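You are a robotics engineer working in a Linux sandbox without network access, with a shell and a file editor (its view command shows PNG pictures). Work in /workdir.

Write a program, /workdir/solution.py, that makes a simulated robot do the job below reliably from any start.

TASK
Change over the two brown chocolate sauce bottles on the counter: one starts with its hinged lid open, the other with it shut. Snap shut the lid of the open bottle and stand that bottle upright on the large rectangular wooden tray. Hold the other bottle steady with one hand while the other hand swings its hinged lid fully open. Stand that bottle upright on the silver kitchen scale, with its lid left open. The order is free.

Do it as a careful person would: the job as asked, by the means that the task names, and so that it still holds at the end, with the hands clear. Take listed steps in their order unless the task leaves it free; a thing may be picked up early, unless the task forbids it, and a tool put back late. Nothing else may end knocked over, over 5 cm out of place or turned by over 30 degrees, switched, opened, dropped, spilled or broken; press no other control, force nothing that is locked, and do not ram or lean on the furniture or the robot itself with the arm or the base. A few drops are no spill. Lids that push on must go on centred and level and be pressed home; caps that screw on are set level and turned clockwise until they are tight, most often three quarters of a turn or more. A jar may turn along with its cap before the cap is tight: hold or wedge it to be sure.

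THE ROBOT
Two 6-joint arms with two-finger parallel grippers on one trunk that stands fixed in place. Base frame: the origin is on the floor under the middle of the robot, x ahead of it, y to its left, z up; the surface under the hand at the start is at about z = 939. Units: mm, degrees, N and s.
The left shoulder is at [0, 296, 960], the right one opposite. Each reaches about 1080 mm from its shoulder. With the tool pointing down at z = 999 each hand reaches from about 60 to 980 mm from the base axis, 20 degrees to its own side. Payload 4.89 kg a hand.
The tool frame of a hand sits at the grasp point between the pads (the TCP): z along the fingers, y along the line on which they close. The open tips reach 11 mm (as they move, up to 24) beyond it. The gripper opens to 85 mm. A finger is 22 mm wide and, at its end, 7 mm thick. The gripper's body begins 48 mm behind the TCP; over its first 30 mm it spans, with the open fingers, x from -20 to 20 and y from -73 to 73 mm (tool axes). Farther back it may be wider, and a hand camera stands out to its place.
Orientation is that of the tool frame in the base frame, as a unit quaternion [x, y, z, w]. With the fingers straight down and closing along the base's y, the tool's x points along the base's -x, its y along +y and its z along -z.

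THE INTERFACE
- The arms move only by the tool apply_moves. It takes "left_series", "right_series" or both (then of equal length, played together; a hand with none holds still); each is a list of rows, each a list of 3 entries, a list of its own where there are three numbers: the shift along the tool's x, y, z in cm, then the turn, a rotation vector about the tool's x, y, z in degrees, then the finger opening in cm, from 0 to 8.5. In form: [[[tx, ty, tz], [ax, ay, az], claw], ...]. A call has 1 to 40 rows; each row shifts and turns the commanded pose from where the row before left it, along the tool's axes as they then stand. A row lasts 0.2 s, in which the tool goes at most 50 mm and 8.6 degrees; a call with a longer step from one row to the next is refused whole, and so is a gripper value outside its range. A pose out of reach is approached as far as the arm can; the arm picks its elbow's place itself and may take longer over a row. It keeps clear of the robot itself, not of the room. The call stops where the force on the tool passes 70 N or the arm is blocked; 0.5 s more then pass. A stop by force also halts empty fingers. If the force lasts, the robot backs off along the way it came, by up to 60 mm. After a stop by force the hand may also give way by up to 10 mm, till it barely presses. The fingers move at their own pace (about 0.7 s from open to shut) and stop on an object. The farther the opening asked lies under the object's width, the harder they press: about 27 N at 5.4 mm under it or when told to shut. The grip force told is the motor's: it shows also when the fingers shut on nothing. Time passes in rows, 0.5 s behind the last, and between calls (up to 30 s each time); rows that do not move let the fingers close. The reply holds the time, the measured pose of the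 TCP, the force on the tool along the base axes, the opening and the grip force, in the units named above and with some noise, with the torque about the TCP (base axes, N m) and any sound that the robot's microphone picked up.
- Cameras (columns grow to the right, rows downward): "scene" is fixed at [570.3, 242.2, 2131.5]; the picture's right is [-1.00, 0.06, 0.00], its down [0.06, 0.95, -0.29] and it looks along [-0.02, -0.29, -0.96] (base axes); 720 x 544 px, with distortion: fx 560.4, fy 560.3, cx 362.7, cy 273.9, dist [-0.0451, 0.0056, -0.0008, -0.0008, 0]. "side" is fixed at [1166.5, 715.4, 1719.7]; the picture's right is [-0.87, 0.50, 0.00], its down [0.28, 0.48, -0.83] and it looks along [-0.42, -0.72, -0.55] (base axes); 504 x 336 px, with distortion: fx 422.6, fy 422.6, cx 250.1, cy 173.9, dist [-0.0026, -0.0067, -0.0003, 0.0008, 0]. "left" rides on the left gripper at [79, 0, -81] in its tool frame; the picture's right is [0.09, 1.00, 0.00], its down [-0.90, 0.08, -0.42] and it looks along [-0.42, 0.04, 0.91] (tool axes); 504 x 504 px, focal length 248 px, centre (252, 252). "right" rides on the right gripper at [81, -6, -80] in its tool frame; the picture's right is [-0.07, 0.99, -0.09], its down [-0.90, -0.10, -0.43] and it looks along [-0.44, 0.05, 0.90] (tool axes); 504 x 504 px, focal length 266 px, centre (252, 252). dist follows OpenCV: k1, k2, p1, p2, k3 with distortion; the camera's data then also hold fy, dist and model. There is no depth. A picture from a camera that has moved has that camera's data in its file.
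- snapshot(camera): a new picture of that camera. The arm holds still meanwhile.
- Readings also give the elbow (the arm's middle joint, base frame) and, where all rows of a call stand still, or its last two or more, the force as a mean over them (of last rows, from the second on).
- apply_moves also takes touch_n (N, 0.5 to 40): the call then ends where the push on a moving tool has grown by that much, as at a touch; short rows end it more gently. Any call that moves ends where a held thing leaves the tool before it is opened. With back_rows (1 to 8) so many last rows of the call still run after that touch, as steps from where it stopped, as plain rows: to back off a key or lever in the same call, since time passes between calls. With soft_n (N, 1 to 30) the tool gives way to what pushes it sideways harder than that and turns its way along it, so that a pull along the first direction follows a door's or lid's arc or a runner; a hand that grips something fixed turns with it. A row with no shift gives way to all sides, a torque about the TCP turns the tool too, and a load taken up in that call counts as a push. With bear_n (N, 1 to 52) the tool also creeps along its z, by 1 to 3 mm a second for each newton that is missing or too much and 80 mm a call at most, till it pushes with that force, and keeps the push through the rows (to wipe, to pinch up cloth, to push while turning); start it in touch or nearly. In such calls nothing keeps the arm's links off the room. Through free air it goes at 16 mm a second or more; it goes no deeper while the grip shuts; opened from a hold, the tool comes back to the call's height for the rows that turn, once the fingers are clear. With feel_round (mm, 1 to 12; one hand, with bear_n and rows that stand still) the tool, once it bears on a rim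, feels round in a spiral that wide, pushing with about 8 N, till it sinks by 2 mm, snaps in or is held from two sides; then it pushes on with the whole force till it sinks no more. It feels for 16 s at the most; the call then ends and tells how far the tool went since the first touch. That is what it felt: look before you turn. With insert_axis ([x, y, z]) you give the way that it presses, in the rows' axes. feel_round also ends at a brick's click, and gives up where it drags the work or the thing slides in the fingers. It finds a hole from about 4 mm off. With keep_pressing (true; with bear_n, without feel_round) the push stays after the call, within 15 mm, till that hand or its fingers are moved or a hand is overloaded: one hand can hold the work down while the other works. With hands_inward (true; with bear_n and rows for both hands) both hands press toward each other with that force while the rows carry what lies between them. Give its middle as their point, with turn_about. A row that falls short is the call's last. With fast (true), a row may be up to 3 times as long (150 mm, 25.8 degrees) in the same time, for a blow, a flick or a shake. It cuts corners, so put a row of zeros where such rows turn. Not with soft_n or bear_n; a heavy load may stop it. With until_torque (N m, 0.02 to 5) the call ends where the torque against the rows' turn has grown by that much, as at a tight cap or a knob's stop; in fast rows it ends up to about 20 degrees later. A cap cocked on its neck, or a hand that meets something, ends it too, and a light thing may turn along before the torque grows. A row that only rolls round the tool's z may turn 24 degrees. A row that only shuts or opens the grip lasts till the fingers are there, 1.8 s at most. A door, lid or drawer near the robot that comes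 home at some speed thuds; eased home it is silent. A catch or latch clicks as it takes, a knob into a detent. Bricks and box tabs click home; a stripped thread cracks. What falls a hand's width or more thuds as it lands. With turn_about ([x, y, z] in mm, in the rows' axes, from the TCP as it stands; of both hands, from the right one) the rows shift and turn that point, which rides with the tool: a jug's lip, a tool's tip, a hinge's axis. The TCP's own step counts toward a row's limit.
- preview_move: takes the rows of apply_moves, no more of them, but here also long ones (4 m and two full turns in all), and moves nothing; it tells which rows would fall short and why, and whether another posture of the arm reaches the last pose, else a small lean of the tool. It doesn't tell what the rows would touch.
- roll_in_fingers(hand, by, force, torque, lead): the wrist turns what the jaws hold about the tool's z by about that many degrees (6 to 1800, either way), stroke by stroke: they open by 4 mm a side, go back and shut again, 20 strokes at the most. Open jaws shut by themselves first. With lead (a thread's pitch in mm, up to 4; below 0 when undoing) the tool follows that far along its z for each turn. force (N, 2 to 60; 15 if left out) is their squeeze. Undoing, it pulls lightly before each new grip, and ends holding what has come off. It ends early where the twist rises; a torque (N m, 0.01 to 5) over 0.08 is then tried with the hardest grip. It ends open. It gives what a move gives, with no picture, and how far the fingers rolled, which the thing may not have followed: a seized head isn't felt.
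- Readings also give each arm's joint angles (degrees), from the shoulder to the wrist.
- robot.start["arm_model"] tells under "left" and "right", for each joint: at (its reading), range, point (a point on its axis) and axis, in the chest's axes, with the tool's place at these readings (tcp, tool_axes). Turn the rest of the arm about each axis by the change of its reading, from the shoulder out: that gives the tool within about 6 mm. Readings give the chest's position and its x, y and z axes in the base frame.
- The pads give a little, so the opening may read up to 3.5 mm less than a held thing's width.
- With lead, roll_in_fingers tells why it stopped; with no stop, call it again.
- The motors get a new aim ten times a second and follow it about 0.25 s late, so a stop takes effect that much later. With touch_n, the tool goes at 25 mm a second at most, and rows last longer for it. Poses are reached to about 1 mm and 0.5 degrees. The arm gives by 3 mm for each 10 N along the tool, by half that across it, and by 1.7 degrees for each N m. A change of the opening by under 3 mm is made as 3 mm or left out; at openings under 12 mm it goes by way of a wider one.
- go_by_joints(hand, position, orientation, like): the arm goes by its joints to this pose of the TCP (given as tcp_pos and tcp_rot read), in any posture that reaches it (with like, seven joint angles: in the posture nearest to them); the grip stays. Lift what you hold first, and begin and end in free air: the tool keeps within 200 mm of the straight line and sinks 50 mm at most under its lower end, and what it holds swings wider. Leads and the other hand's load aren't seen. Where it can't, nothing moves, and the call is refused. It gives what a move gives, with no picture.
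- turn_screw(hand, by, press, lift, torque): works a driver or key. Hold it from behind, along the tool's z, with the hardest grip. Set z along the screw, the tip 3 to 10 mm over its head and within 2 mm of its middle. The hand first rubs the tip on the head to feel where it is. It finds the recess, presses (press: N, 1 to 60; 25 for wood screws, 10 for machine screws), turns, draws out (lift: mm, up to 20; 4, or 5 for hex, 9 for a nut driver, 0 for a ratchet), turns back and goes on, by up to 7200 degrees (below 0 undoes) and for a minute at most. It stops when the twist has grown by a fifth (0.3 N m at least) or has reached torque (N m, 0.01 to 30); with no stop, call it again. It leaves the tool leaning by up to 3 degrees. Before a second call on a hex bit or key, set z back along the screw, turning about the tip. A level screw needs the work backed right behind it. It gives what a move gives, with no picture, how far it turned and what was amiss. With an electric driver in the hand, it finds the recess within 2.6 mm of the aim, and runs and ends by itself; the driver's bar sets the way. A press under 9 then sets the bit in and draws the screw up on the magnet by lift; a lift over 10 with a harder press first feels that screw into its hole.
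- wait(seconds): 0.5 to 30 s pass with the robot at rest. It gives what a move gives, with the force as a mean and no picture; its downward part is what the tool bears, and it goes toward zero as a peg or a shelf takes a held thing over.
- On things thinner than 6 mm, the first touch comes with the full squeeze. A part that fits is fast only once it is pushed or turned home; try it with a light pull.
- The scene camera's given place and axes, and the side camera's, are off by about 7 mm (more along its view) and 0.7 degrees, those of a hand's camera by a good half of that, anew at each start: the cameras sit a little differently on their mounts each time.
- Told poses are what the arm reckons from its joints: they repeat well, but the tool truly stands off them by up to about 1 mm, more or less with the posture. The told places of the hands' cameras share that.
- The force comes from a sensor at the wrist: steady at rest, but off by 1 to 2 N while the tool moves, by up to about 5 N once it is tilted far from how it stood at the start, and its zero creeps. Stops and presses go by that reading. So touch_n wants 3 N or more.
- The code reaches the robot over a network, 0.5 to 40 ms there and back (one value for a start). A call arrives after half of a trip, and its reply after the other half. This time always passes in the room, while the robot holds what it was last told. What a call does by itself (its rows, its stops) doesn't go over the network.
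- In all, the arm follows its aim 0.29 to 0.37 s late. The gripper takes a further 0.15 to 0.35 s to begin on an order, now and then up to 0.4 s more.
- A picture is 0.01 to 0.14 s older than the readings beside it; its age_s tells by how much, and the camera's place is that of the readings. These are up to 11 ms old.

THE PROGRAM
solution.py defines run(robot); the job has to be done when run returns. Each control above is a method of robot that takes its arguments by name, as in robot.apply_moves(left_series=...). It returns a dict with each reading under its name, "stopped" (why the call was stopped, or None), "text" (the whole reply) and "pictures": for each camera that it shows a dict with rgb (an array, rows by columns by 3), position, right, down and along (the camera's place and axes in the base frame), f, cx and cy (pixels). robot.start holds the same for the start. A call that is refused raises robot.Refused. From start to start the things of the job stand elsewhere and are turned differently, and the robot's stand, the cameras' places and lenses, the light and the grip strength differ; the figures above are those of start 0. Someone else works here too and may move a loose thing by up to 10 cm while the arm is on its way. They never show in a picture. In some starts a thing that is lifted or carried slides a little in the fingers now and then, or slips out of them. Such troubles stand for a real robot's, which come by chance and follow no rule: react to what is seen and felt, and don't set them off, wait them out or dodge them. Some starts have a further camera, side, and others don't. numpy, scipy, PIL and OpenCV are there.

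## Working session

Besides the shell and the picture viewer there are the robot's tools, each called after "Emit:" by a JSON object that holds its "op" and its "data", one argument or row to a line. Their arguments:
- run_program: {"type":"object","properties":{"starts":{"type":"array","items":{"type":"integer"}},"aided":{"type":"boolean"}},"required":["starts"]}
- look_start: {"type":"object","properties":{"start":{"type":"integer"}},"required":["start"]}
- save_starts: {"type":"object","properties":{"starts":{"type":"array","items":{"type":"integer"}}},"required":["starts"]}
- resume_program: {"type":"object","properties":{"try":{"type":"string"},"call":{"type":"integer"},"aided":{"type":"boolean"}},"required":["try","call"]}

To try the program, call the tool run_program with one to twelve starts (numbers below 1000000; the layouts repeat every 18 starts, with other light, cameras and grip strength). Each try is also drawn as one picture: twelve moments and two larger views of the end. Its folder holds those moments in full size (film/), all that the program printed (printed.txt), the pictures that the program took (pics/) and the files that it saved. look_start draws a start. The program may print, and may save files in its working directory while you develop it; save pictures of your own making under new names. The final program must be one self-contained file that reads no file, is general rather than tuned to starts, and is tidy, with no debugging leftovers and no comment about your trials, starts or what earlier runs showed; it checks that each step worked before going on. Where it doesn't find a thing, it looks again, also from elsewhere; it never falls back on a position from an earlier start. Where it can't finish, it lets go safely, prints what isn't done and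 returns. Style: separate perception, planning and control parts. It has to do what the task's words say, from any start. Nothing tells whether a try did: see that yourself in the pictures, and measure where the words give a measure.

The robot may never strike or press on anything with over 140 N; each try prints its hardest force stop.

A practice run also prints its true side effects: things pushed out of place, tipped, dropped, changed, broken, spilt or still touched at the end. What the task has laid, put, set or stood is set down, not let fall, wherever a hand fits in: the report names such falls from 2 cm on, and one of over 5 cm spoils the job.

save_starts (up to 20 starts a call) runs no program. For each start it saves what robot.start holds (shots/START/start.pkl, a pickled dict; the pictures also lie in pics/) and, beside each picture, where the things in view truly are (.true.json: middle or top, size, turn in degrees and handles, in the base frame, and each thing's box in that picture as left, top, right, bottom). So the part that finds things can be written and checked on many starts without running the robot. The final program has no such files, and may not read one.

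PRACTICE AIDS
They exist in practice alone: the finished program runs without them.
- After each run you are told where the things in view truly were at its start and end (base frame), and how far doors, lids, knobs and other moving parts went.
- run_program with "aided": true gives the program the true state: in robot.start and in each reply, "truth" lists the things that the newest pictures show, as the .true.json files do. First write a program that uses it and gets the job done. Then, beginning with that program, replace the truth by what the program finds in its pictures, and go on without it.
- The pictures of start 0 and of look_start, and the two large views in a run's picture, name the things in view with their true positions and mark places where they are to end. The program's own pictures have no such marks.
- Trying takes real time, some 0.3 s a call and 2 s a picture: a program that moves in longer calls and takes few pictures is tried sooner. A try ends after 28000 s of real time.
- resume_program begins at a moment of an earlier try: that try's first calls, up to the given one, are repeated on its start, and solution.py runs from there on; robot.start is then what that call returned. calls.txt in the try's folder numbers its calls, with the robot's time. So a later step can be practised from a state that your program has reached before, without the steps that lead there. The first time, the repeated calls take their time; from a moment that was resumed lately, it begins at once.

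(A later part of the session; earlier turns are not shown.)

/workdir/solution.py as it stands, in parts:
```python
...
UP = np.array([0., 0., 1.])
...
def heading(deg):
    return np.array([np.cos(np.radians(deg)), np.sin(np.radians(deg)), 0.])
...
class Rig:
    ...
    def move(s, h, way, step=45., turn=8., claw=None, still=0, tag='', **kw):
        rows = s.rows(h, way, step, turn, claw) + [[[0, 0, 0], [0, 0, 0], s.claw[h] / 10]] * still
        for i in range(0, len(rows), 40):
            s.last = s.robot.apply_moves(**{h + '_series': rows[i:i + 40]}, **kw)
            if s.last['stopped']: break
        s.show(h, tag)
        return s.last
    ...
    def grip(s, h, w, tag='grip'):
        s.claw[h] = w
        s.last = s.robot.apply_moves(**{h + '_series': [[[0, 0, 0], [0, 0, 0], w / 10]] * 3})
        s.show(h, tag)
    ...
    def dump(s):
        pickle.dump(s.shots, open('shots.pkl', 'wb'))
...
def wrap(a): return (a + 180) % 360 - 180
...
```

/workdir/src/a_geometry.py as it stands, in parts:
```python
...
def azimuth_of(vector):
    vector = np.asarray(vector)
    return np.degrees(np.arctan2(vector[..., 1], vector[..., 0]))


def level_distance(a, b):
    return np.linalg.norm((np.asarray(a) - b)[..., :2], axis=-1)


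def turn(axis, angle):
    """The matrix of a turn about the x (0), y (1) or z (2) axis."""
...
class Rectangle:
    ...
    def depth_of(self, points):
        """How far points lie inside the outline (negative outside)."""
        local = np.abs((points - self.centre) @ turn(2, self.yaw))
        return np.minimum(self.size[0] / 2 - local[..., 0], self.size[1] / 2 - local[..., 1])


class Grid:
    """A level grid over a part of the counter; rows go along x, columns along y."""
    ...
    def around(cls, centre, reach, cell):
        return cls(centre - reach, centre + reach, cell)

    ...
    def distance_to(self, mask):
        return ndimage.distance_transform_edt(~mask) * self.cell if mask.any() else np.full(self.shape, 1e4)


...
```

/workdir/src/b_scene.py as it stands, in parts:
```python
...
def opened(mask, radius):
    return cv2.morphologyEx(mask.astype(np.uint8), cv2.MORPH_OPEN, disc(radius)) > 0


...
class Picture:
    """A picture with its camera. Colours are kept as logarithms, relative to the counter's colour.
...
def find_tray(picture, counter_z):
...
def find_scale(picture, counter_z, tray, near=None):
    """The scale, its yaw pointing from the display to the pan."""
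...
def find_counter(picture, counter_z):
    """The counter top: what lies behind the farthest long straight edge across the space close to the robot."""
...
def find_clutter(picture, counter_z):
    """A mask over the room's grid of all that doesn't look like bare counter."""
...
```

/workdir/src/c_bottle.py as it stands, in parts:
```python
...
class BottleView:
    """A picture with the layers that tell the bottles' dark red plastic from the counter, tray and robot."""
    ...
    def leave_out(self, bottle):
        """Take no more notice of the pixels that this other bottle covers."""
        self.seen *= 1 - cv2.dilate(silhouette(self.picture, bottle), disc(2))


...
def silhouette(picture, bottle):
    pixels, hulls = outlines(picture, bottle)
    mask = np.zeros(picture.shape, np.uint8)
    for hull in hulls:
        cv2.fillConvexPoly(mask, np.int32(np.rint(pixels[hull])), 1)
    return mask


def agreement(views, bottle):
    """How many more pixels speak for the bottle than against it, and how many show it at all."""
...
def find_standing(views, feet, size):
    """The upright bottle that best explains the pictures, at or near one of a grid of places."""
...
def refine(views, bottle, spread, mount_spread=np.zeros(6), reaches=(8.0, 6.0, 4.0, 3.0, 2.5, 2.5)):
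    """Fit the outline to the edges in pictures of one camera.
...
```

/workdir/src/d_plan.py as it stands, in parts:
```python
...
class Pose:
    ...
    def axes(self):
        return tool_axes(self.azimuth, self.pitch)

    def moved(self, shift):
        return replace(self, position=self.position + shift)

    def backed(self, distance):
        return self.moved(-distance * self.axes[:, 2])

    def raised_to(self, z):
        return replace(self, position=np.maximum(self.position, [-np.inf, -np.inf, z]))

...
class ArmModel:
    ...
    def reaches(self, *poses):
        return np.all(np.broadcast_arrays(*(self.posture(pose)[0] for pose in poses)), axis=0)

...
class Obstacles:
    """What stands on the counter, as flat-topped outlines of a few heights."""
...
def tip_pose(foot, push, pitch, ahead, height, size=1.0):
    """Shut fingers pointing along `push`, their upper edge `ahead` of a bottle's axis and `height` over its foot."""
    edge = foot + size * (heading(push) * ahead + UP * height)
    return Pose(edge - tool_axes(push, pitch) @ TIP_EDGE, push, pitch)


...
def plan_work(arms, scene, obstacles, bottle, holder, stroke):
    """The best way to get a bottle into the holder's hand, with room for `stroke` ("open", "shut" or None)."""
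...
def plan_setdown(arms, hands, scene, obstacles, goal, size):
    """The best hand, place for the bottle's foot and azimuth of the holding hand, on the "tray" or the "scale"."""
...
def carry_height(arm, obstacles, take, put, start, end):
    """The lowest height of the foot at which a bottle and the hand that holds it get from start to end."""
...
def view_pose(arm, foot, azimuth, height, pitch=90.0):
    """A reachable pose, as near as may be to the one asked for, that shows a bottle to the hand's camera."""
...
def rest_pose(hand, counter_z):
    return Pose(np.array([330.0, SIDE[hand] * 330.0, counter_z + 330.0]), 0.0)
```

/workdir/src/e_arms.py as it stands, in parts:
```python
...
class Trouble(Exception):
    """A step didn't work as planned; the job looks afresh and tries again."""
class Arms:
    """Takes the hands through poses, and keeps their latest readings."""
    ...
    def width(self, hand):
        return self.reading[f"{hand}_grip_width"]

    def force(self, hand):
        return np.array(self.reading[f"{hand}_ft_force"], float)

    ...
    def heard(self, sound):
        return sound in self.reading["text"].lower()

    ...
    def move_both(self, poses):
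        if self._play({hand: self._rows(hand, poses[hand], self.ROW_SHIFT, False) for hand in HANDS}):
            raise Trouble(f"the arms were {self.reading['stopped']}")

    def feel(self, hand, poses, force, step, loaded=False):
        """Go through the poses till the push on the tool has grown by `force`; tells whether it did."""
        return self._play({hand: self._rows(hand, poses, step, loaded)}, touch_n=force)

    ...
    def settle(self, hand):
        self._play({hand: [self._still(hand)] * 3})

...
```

View /workdir/v/a.png

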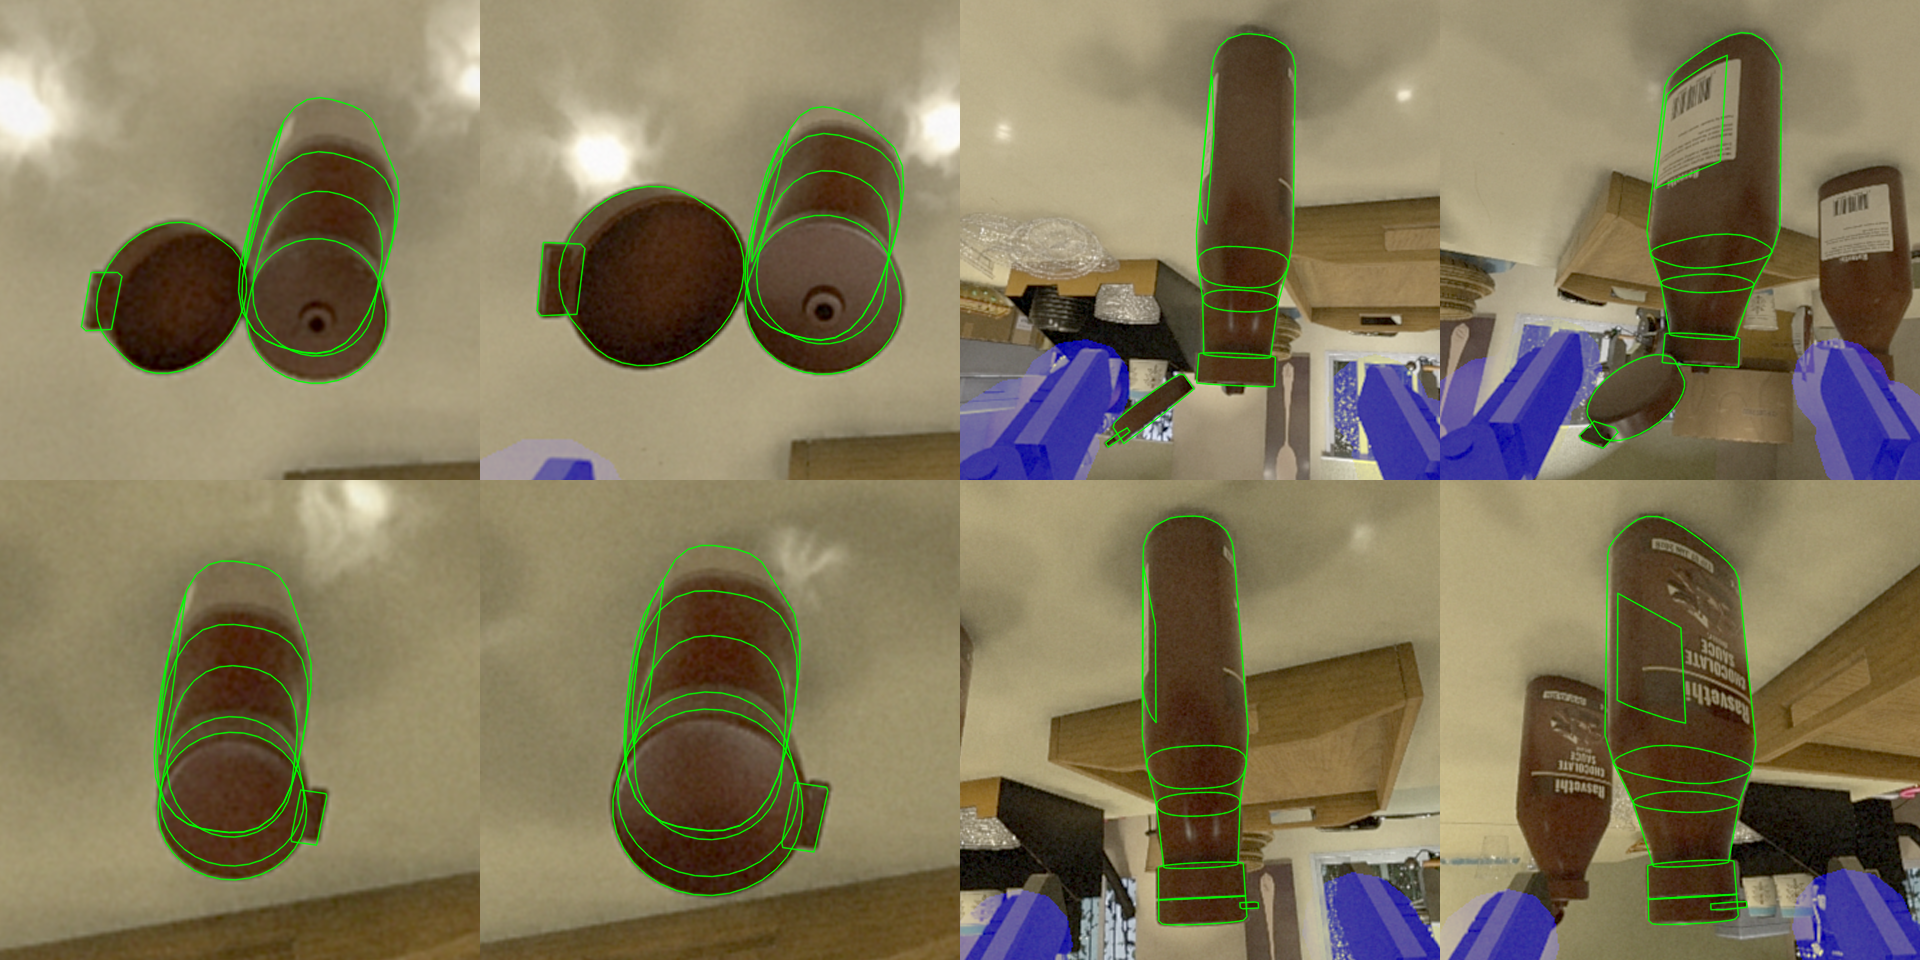

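```bash
cd /workdir/src; cat > c_eyes.py <<'EOF'
@dataclass
class Scene:
    counter_z: float = ROUGH_COUNTER_Z
    counter: Rectangle = None
    tray: Rectangle = None
    scale: Rectangle = None
    clutter: np.ndarray = None

    @property
    def pan(self):
        return self.scale.centre + heading(self.scale.yaw) * PAN_OFFSET + UP * (self.counter_z + SCALE_TOP)

    def grounded(self, points):
        """The points, each moved to the height of the surface there."""
        rise = TRAY_FLOOR * (self.tray.depth_of(points) > 0) + SCALE_TOP * (self.scale.depth_of(points) > 0)
        return points * [1, 1, 0] + UP * np.asarray(self.counter_z + rise)[..., None]


class Eyes:
    """Takes pictures and keeps what they told about the scene and about the cameras' own mounts."""

    HAND_MOUNT_SPREAD = np.array([4.0, 4.0, 7.0, 0.4, 0.4, 0.4])

    def __init__(self, robot, robot_spheres):
        self.robot, self.robot_spheres = robot, robot_spheres
        self.fixed_cameras = [camera for camera in ("scene", "side") if camera in robot.start["pictures"]]
        self.scene, self.mounts = Scene(), {}

    def picture(self, camera):
        hidden = [self.robot_spheres(hand)[:9] if hand == camera else self.robot_spheres(hand) + [0, 0, 0, 8.0]
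                  for hand in HANDS]
        data = self.robot.snapshot(camera=camera)["pictures"][camera]
        return Picture(data, self.scene.counter_z, self.mounts.get(camera), np.vstack(hidden))

    def view(self, picture, others=()):
        view = BottleView(picture, self.scene.tray, self.scene.counter_z)
        for other in others:
            view.leave_out(other)
        return view

    def read_scene(self, picture):
        """Take over what an overview shows of the counter, tray and scale; tells whether all are known now."""
        scene, z = self.scene, self.scene.counter_z
        scene.counter = scene.counter or find_counter(picture, z)
        scene.tray = find_tray(picture, z) or scene.tray
        scene.scale = scene.tray and find_scale(picture, z, scene.tray) or scene.scale
        return bool(scene.counter and scene.scale)

    def spot_bottles(self, picture, size):
        """The bottles, two at most, that an overview shows."""
        scene, view, bottles = self.scene, self.view(picture), []
        feet = scene.grounded(Grid((380.0, -520.0), (1100.0, 520.0), 7.0).points)
        for _ in range(4):
            bottle = find_standing([view], feet, size)
            votes, area = agreement([view], bottle)
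            if votes > 0.3 * area and scene.counter.depth_of(bottle.foot) > -20.0:
                bottles.append((votes, bottle))
            view.leave_out(bottle)
        return [bottle for _, bottle in sorted(bottles, key=lambda found: -found[0])[:2]]

    def read_clutter(self, picture, bottles):
        scene, z = self.scene, self.scene.counter_z
        known = (scene.tray.depth_of(ROOM.points) > 0) | (scene.scale.depth_of(ROOM.points) > 0)
        for bottle in bottles:
            known |= picture.plan(silhouette(picture, bottle), ROOM, z) > 0
        strange = find_clutter(picture, z) & (scene.counter.depth_of(ROOM.points) > 35.0)
        scene.clutter = opened(strange & (ROOM.distance_to(known) > 35.0), 5)

    def study(self, hand, views, rough):
        """Find a bottle, and with it how the hand's camera really sits, from views that differ in turn and tilt."""
        feet = self.scene.grounded(Grid.around(rough.foot, 140.0, 5.0).points)
        bottle = find_standing(views, feet, rough.size)
        bottle, mount, share = refine(views, bottle, [20, 20, 10, 0, 0, 20, 20, 0.02], self.HAND_MOUNT_SPREAD,
                                      (12.0, 12.0, 8.0, 8.0, 6.0, 4.0, 3.0, 2.5, 2.5))
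        if share < 0.55:
            return None
        self.mounts[hand] = mount
        self.scene.counter_z += (bottle.foot - self.scene.grounded(bottle.foot))[2] / len(self.mounts)
        return bottle

    def align(self, picture, spotted, exact):
        """Correct the fixed camera's place by where it shows bottles whose true places are known."""
        error = np.mean([b.at(120.0) - a.at(120.0) for a, b in zip(spotted, exact)], axis=0)
        self.mounts["scene"] = picture.mount + np.append(error @ picture.axes, np.zeros(3))

    def find_near(self, views, expected, reach):
        """The upright bottle within `reach` of where it's expected, if the views show one clearly."""
        feet = self.scene.grounded(Grid.around(expected.foot, reach, 5.0).points)
        found = []
        for trial, favour in ((expected, 1.03), (find_standing(views, feet, expected.size), 1.0)):
            bottle, _, share = refine(views, trial, [10, 10, 1.5, 0, 0, 15, 15, 0])
            votes, area = agreement(views, bottle)
            if share > 0.45 and votes > 0.3 * area:
                found.append((votes * favour, bottle))
        return max(found, key=lambda option: option[0])[1] if found else None


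EOF
cat > f_job.py <<'EOF'
# ======================================================================================================
# Control: the job
# ======================================================================================================

@dataclass(eq=False)
class Task:
    bottle: Bottle
    stroke: str
    goal: str
    lid_done: bool = False
    done: bool = False

    @property
    def lid_looks_right(self):
        return self.bottle.lid < 6.0 if self.stroke == "shut" else self.bottle.lid > LID_OPEN - 10.0


class Job:
    ATTEMPTS = 7

    def __init__(self, robot):
        self.arms = Arms(robot)
        self.eyes = Eyes(robot, self.arms.spheres)
        self.scene, self.models = self.eyes.scene, self.arms.models
        self.tasks = []

    def do(self):
        self.survey()
        for task in self.tasks:
            for _ in range(self.ATTEMPTS):
                try:
                    self.advance(task)
                except Trouble as trouble:
                    print(f"Looking again, because {trouble}.")
                    self.let_go()
                if task.done:
                    break
        self.rest()

    def advance(self, task):
        """Look at a bottle and do what is left to do with it."""
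        self.look_over()
        self.locate(task)
        task.lid_done = task.lid_done and task.lid_looks_right
        task.done = task.lid_done and self.at_goal(task)
        if task.done:
            return
        obstacles = self.obstacles(task)
        setdown = plan_setdown(self.models, HANDS, self.scene, obstacles, task.goal, task.bottle.size)
        plan = setdown and plan_work(self.models, self.scene, obstacles, task.bottle, setdown[0],
                                     None if task.lid_done else task.stroke)
        if not plan:
            raise Trouble(f"no clear way to the {task.goal} was found")
        if plan.mover:
            self.take(plan.mover, task, plan.grasp)
            self.carry(plan.mover, task, plan.grasp, plan.foot, plan.front)
            if plan.mover != plan.holder:
                self.rest()
        self.take(plan.holder, task, plan.hold)
        if not task.lid_done:
            self.work_lid(OTHER[plan.holder], task)
        self.deliver(plan.holder, task, plan.hold)

    def at_goal(self, task):
        if task.goal == "scale":
            return level_distance(task.bottle.foot, self.scene.pan) < 28.0
        return self.scene.tray.depth_of(task.bottle.foot) > TRAY_WALL + BODY_WIDTH / 2

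    def others(self, task):
        return [other.bottle for other in self.tasks if other is not task]

    def obstacles(self, task):
        return Obstacles(self.scene, self.others(task))

    # ---- getting about

    def route(self, hand, target):
        """Up, across above everything on the counter, and down to the target."""
        z, model = self.scene.counter_z + TRAVEL_HEIGHT, self.models[hand]
        return [high for high in (self.arms.pose(hand).raised_to(z), target.raised_to(z))
                if model.reaches(high)] + [target]

    def travel(self, hand, target, opening=WIDE_OPEN):
        self.arms.move(hand, self.route(hand, target), opening=opening)

    def rest(self):
        self.arms.move_both({hand: self.route(hand, rest_pose(hand, self.scene.counter_z)) for hand in HANDS})

    def let_go(self):
        for hand in HANDS:
            pose = self.arms.pose(hand)
            if pose.position[2] < self.scene.counter_z + 215.0:
                self.arms.grip(hand, 70.0 if pose.pitch > 60 else WIDE_OPEN)
                self.arms.move(hand, [pose.backed(60.0)], step=15.0)

    # ---- looking

    def survey(self):
        """Find everything, look closely at each bottle with the hand on its side, and set up the two tasks."""
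        self.rest()
        picture = self.eyes.picture("scene")
        if not self.eyes.read_scene(picture):
            raise Trouble("the tray and the scale weren't both found")
        spotted = sorted(self.eyes.spot_bottles(picture, 1.0), key=lambda bottle: -bottle.foot[1])
        if len(spotted) < 2:
            raise Trouble("two bottles weren't found")
        bottles = list(spotted)
        for index, hand in enumerate(HANDS):
            views = self.views(hand, bottles[index], [bottles[1 - index]],
                               ((0.0, 250.0, 50.0), (-65.0, 265.0, 75.0), (65.0, 245.0, 80.0)))
            bottles[index] = self.eyes.study(hand, views, bottles[index])
            if bottles[index] is None:
                raise Trouble("a bottle wasn't seen clearly")
            self.rest()
        self.eyes.align(picture, spotted, bottles)
        shut, wide = sorted(bottles, key=lambda bottle: bottle.lid)
        self.tasks = [Task(wide, "shut", "tray"), Task(shut, "open", "scale")]

    def views(self, hand, bottle, others, stations):
        """Views of a bottle from stations: the azimuth from the arm's own direction, the height and the pitch."""
        model, views = self.models[hand], []
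        for azimuth, height, pitch in stations:
            pose = view_pose(model, bottle.foot, azimuth_of(bottle.foot - model.base) + azimuth, height, pitch)
            if pose is None:
                raise Trouble("a bottle is out of reach")
            self.travel(hand, pose)
            views.append(self.eyes.view(self.eyes.picture(hand), others))
        return views

    def look_over(self):
        """With the arms drawn back, see where everything stands now."""
        self.rest()
        picture = self.eyes.picture("scene")
        self.eyes.read_scene(picture)
        spotted = self.eyes.spot_bottles(picture, self.tasks[0].bottle.size)
        self.eyes.read_clutter(picture, spotted)
        if len(spotted) == 2:
            order = min((spotted, spotted[::-1]), key=lambda order: sum(
                min(level_distance(task.bottle.foot, bottle.foot), 150.0) for task, bottle in zip(self.tasks, order)))
            for task, bottle in zip(self.tasks, order):
                if level_distance(task.bottle.foot, bottle.foot) > 15.0:
                    task.bottle = bottle

    def locate(self, task):
        hand = min(HANDS, key=lambda hand: level_distance(task.bottle.foot, self.models[hand].base))
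        views = self.views(hand, task.bottle, self.others(task), ((-25.0, 250.0, 55.0), (25.0, 250.0, 75.0)))
        bottle = self.eyes.find_near(views, task.bottle, 130.0)
        if bottle is None:
            raise Trouble("a bottle wasn't seen clearly")
        task.bottle = bottle
        self.rest()

    # ---- handling a bottle

    def take(self, hand, task, grasp):
        """Grip a bottle, after a last look at it from close by."""
        bottle = task.bottle
        self.travel(hand, grasp.pose(bottle.foot, bottle.front, bottle.size).backed(grasp.run_up), grasp.opening)
        seen = self.eyes.find_near([self.eyes.view(self.eyes.picture(hand), self.others(task))], bottle, 40.0)
        if seen is None or level_distance(seen.foot, bottle.foot) > 15.0 or abs(wrap(seen.front - bottle.front)) > 15.0:
            raise Trouble("the bottle no longer stands as it did")
        task.bottle = bottle = replace(bottle, foot=self.scene.grounded(seen.foot))
        pose = grasp.pose(bottle.foot, bottle.front, bottle.size)
        self.arms.move(hand, [pose.backed(grasp.run_up - 10.0), pose], step=14.0)
        self.arms.grip(hand, 0.0)
        self.check_hold(hand, grasp)

    def check_hold(self, hand, grasp):
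        if abs(self.arms.width(hand) - grasp.width) > 7.0:
            raise Trouble(f"the {hand} hand doesn't hold the bottle as it should")

    def carry(self, hand, task, grasp, foot, front):
        """Carry the held bottle to a place, stand it there by feel, let go and draw back."""
        arms, bottle = self.arms, task.bottle
        take, put = grasp.pose(bottle.foot, bottle.front, bottle.size), grasp.pose(foot, front, bottle.size)
        z = carry_height(self.models[hand], self.obstacles(task), take, put, bottle.foot, foot)
        arms.move(hand, [take.moved(UP * (z - bottle.foot[2]))], step=15.0)
        self.check_hold(hand, grasp)
        arms.move(hand, [put.moved(UP * (z - foot[2]))], step=30.0)
        self.check_hold(hand, grasp)
        task.bottle = replace(bottle, foot=foot, axes=turn(2, front))
        if not arms.feel(hand, [put.moved(-6.0 * UP)], force=6.0, step=3.0):
            raise Trouble("nothing was felt under the bottle")
        arms.grip(hand, grasp.opening)
        arms.move(hand, [arms.pose(hand).backed(grasp.run_up)], step=15.0)

    def deliver(self, hand, task, hold):
        setdown = plan_setdown(self.models, [hand], self.scene, self.obstacles(task), task.goal, task.bottle.size)
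        if not setdown:
            raise Trouble(f"no clear way to the {task.goal} was found")
        _, foot, azimuth = setdown
        self.carry(hand, task, hold, foot, azimuth - hold.azimuth)

    # ---- working a lid

    def work_lid(self, hand, task):
        """Open or shut the lid of the bottle that the other hand holds, till it both feels and looks done."""
        for _ in range(3):
            felt = (self.swing_open if task.stroke == "open" else self.snap_shut)(hand, task.bottle)
            push = self.arms.pose(hand).azimuth
            self.travel(hand, view_pose(self.models[hand], task.bottle.foot, push, 250.0, 45.0))
            view = self.eyes.view(self.eyes.picture(hand), self.others(task))
            expected = replace(task.bottle, lid=LID_OPEN if task.stroke == "open" else 0.0)
            seen = self.eyes.find_near([view], expected, 10.0)
            task.bottle = replace(task.bottle, lid=(seen or expected).lid)
            task.lid_done = felt and task.lid_looks_right
            if task.lid_done:
                self.travel(hand, rest_pose(hand, self.scene.counter_z))
                return
        raise Trouble(f"the lid didn't {task.stroke}")

    def swing_open(self, hand, bottle):
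        """Thumb the lid open: lean on the cap, slide up under the tab, and push the lid over to its stop."""
        arms, push = self.arms, bottle.front + 180.0

        def tip(ahead, height):
            return tip_pose(bottle.foot, push, PRY_PITCH, ahead, height, bottle.size)

        self.travel(hand, tip(-45.0, 161.0), opening=0.0)
        arms.move(hand, [tip(-26.0, 161.0)], step=10.0)
        arms.settle(hand)
        free, ahead = arms.force(hand), -CAP_RADIUS
        for _ in range(5):
            arms.move(hand, [tip(ahead, 161.0)], step=3.0, loaded=True)
            arms.settle(hand)
            lean = (free - arms.force(hand)) @ heading(push)
            if lean > 3.0:
                break
            ahead += min(2.5, (4.0 - lean) / 1.2)
        arms.move(hand, [tip(ahead, 167.0), tip(ahead + 1.5, 174.0), tip(ahead + 5.0, 184.0)], step=2.0, loaded=True)
        arms.move(hand, [tip(-3.0, 191.0), tip(10.0, 196.0), tip(28.0, 196.0)], step=4.0, loaded=True)
        at_stop = arms.feel(hand, [tip(48.0, 192.0)], force=4.0, step=1.0, loaded=True)
        arms.move(hand, [arms.pose(hand).moved(20.0 * UP - 12.0 * heading(push))], step=8.0)
        return at_stop

    def snap_shut(self, hand, bottle):
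        """Lift the lid from behind, fold it over the cap and press its front down till it clicks."""
        arms, push = self.arms, bottle.front

        def tip(ahead, height):
            return tip_pose(bottle.foot, push, SHUT_PITCH, ahead, height, bottle.size)

        self.travel(hand, tip(-78.0, 160.0), opening=0.0)
        arms.move(hand, [tip(-50.0, 160.0)], step=10.0)
        arms.move(hand, [tip(-44.0, 176.0), tip(-34.0, 192.0), tip(-24.0, 199.0), tip(22.0, 200.0)], step=4.0,
                  loaded=True)
        pressed = arms.feel(hand, [tip(22.0, 178.0)], force=20.0, step=1.5, loaded=True)
        if not arms.heard("click"):
            pressed = arms.feel(hand, [tip(22.0, 168.0)], force=25.0, step=1.0, loaded=True)
        arms.move(hand, [tip(22.0, 215.0)], step=8.0, loaded=True)
        return pressed


def run(robot):
    job = Job(robot)
    try:
        job.do()
    except Trouble as trouble:
        print(f"Stopped, because {trouble}.")
    for task in job.tasks:
        if not task.done:
            print(f"Not done: {task.stroke} a bottle's lid and stand it on the {task.goal}.")
EOF
cat > ../dev/trace.py <<'EOF'


# ---- development overlay
import pickle as _pk, time as _time, traceback as _tb
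np.set_printoptions(precision=1, suppress=True, linewidth=200)
_L = []; _SH = []; _G = {'truth': None}
def _log(*a): _L.append(' '.join(str(x) for x in a))
def _true():
    out = []
    T = _G['truth'] or []
    for b in T:
        if b['name'] == 'chocolate sauce bottle':
            l = [t for t in T if 'flip lid' in t['name'] and np.linalg.norm(np.subtract(t['pivot'], b['centre'])) < 92]
            out.append((b, l[0] if l else None))
    return out
def _fmt(x):
    if isinstance(x, Bottle):
        s = f'B({x.foot} f{x.front:.0f} l{x.lid:.0f} s{x.size:.3f}' + ('' if x.upright else f' axis{x.axes[:,2]}')
        T = _true()
        if T:
            b, l = min(T, key=lambda t: level_distance(t[0]['centre'], x.at(83)))
            s += f" ERR{x.at(83.2) - b['centre']} top{x.at(166.3)[2]-b['foot_top_z'][1]:.1f} yaw{wrap(x.front - b['yaw'] + 90):.0f} tilt{b['tilt']}" + (f" truelid{l['now']}" if l else '')
        return s + ')'
    if isinstance(x, WorkPlan): return f'Plan({x.foot} f{x.front:.0f} {x.holder} {x.hold.azimuth} mover {x.mover} {x.grasp and (x.grasp.azimuth, x.grasp.pitch)})'
    if isinstance(x, Rectangle): return f'R({x.centre[:2]} {x.yaw:.0f} {x.size[0]:.0f})' + str([(t['name'][-4:], t.get('centre', t.get('top'))[:2], t['yaw']) for t in _G['truth'] or [] if t['name'] == ('wooden tray' if x.size[0] > 300 else 'kitchen scale pan')])
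    if isinstance(x, (list, tuple)): return '[' + ', '.join(map(_fmt, x)) + ']'
    if isinstance(x, (float, np.floating)): return f'{x:.2f}'
    return str(x)
def _wrap(owner, name, enter=False):
    f = owner[name] if isinstance(owner, dict) else getattr(owner, name, None)
    if f is None: return
    def g(*a, **k):
        if enter: _log('==', name, *[x for x in a if isinstance(x, str)], *[x.stroke for x in a if isinstance(x, Task)]); _G['step'] = name
        t = _time.process_time(); r = f(*a, **k)
        if not enter: _log('  ', name, '->', _fmt(r), f'{_time.process_time() - t:.1f}s')
        return r
    if isinstance(owner, dict): owner[name] = g
    else: setattr(owner, name, g)
for _n in ('survey', 'advance', 'look_over', 'locate', 'take', 'carry', 'swing_open', 'snap_shut', 'let_go', 'deliver', 'stand_up', 'set_down'): _wrap(Job, _n, True)
for _n in ('spot_bottles', 'study', 'find_near', 'in_hand', 'lid_angle'): _wrap(Eyes, _n)
for _n in ('plan_work', 'plan_setdown', 'carry_height', 'find_tray', 'find_scale', 'plan_righting'):
    if _n in globals(): _wrap(globals(), _n)
class _Spy:
    def __init__(s, r): s.r = r; s.start = r.start; s.Refused = r.Refused; s.n = 0; s.last = r.start
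    def __getattr__(s, name):
        def call(**k):
            r = getattr(s.r, name)(**k); s.n += 1
            if name == 'snapshot':
                _G['truth'] = r.get('truth'); j = _G.get('job')
                _SH.append(dict(cam=k['camera'], pic=r['pictures'][k['camera']], truth=r.get('truth'), step=_G.get('step'), n=s.n, mounts=dict(j.eyes.mounts), z=j.scene.counter_z, tray=j.scene.tray and vars(j.scene.tray), scale=j.scene.scale and vars(j.scene.scale), read={a: b for a, b in s.last.items() if a not in ('pictures', 'truth')}))
                _log(f'   #{s.n} snap{len(_SH) - 1}', k['camera'], [(b['centre'], b['yaw'], b['tilt'], l and l['now']) for b, l in _true()] if _G['truth'] else '')
            else:
                s.last = r
                extra = [x for x in r['text'].split('\n') if not x.startswith(('left_', 'right_', 'chest', 'time', 'left joints', 'right joints'))]
                for h in HANDS:
                    if h + '_series' in k or k.get('hand') == h:
                        _log(f"   #{s.n} t{r['time']} {h[0]} {r[h + '_tcp_pos']} F{r[h + '_ft_force']} w{r[h + '_grip_width']} g{r[h + '_gripper_force']}", ' | '.join(extra).replace("the force on the tool changed by as much as was asked; the commanded pose now lies on the row's line, as far along as the tool got", 'TOUCH'))
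            return r
        return call
_run = run; _init = Job.__init__; _print = print
def _i(s, r): _G['job'] = s; _init(s, r)
Job.__init__ = _i
def print(*a): _log('!!', *a); _print(*a)
def run(robot):
    try: _run(_Spy(robot))
    except Exception: print(_tb.format_exc())
    finally:
        open('log.txt', 'w').write('\n'.join(_L).replace('.0,', ',').replace('.0]', ']') + '\n')
        _pk.dump(dict(start={k: v for k, v in robot.start.items() if k != 'pictures'}, shots=[dict(s, pic=dict(s['pic'], rgb=None)) for s in _SH]), open('shots.pkl', 'wb'))
EOF
cat > ../dev/build.sh <<'EOF'
#!/bin/bash
cd /workdir; if [ "$1" = final ]; then cat src/[a-f]*.py > solution.py; else cat src/[a-f]*.py dev/trace.py $@ > solution.py; fi; python3 -c "import solution" && wc -l solution.py
EOF
chmod +x ../dev/build.sh; ../dev/build.sh
```

```text
1382 solution.py
```

Emit:
{"op": "run_program", "data": {
  "starts": [7],
  "aided": true
}}

```text
start 7: the program ran to its end; ended at 2 s after 2 calls; force stops 0; side effects: none; picture: runs/007_start7/film.png
truly, at the start (base frame, mm): second chocolate sauce bottle flip lid middle [681.0, -237.0, 1111.0], turned to 143.0 degrees (shut 0.0, open 150.0); chocolate sauce bottle middle [675.0, -201.0, 1018.0], turned -171.0 degrees; wooden tray middle [959.0, -208.0, 966.0], turned 177.0 degrees; chocolate sauce bottle middle [535.0, 15.0, 1018.0], turned 70.0 degrees; chocolate sauce bottle flip lid middle [535.0, 15.0, 1105.0], turned to -0.0 degrees (shut 0.0, open 150.0); kitchen scale pan top [689.0, 246.0, 953.0], turned -93.0 degrees; kitchen scale tare button middle [583.0, 195.0, 954.0], slid to -0.0 (shut 0.0, open 2.0); kitchen scale middle [671.0, 246.0, 944.0], turned -93.0 degrees
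truly, at the end (base frame, mm): second chocolate sauce bottle flip lid middle [681.0, -237.0, 1111.0], turned to 143.0 degrees (shut 0.0, open 150.0); chocolate sauce bottle middle [675.0, -201.0, 1018.0], turned -171.0 degrees; wooden tray middle [959.0, -208.0, 966.0], turned 177.0 degrees; chocolate sauce bottle middle [535.0, 15.0, 1018.0], turned 70.0 degrees; chocolate sauce bottle flip lid middle [535.0, 15.0, 1105.0], turned to -0.0 degrees (shut 0.0, open 150.0); kitchen scale pan top [689.0, 246.0, 953.0], turned -93.0 degrees; kitchen scale tare button middle [583.0, 195.0, 954.0], slid to -0.0 (shut 0.0, open 2.0)
truly, parts that move: second chocolate sauce bottle flip lid turns from 0 (shut) to 150 (open) degrees: 143 at the start, 143 to 143 on the way, 143 at the end; chocolate sauce bottle flip lid turns from 0 (shut) to 150 (open) degrees: -0 at the start, -0 to -0 on the way, -0 at the end; kitchen scale tare button slides from 0 (shut) to 2 (open) mm: -0 at the start, -0 to -0 on the way, -0 at the end
Stopped, because two bottles weren't found.
```

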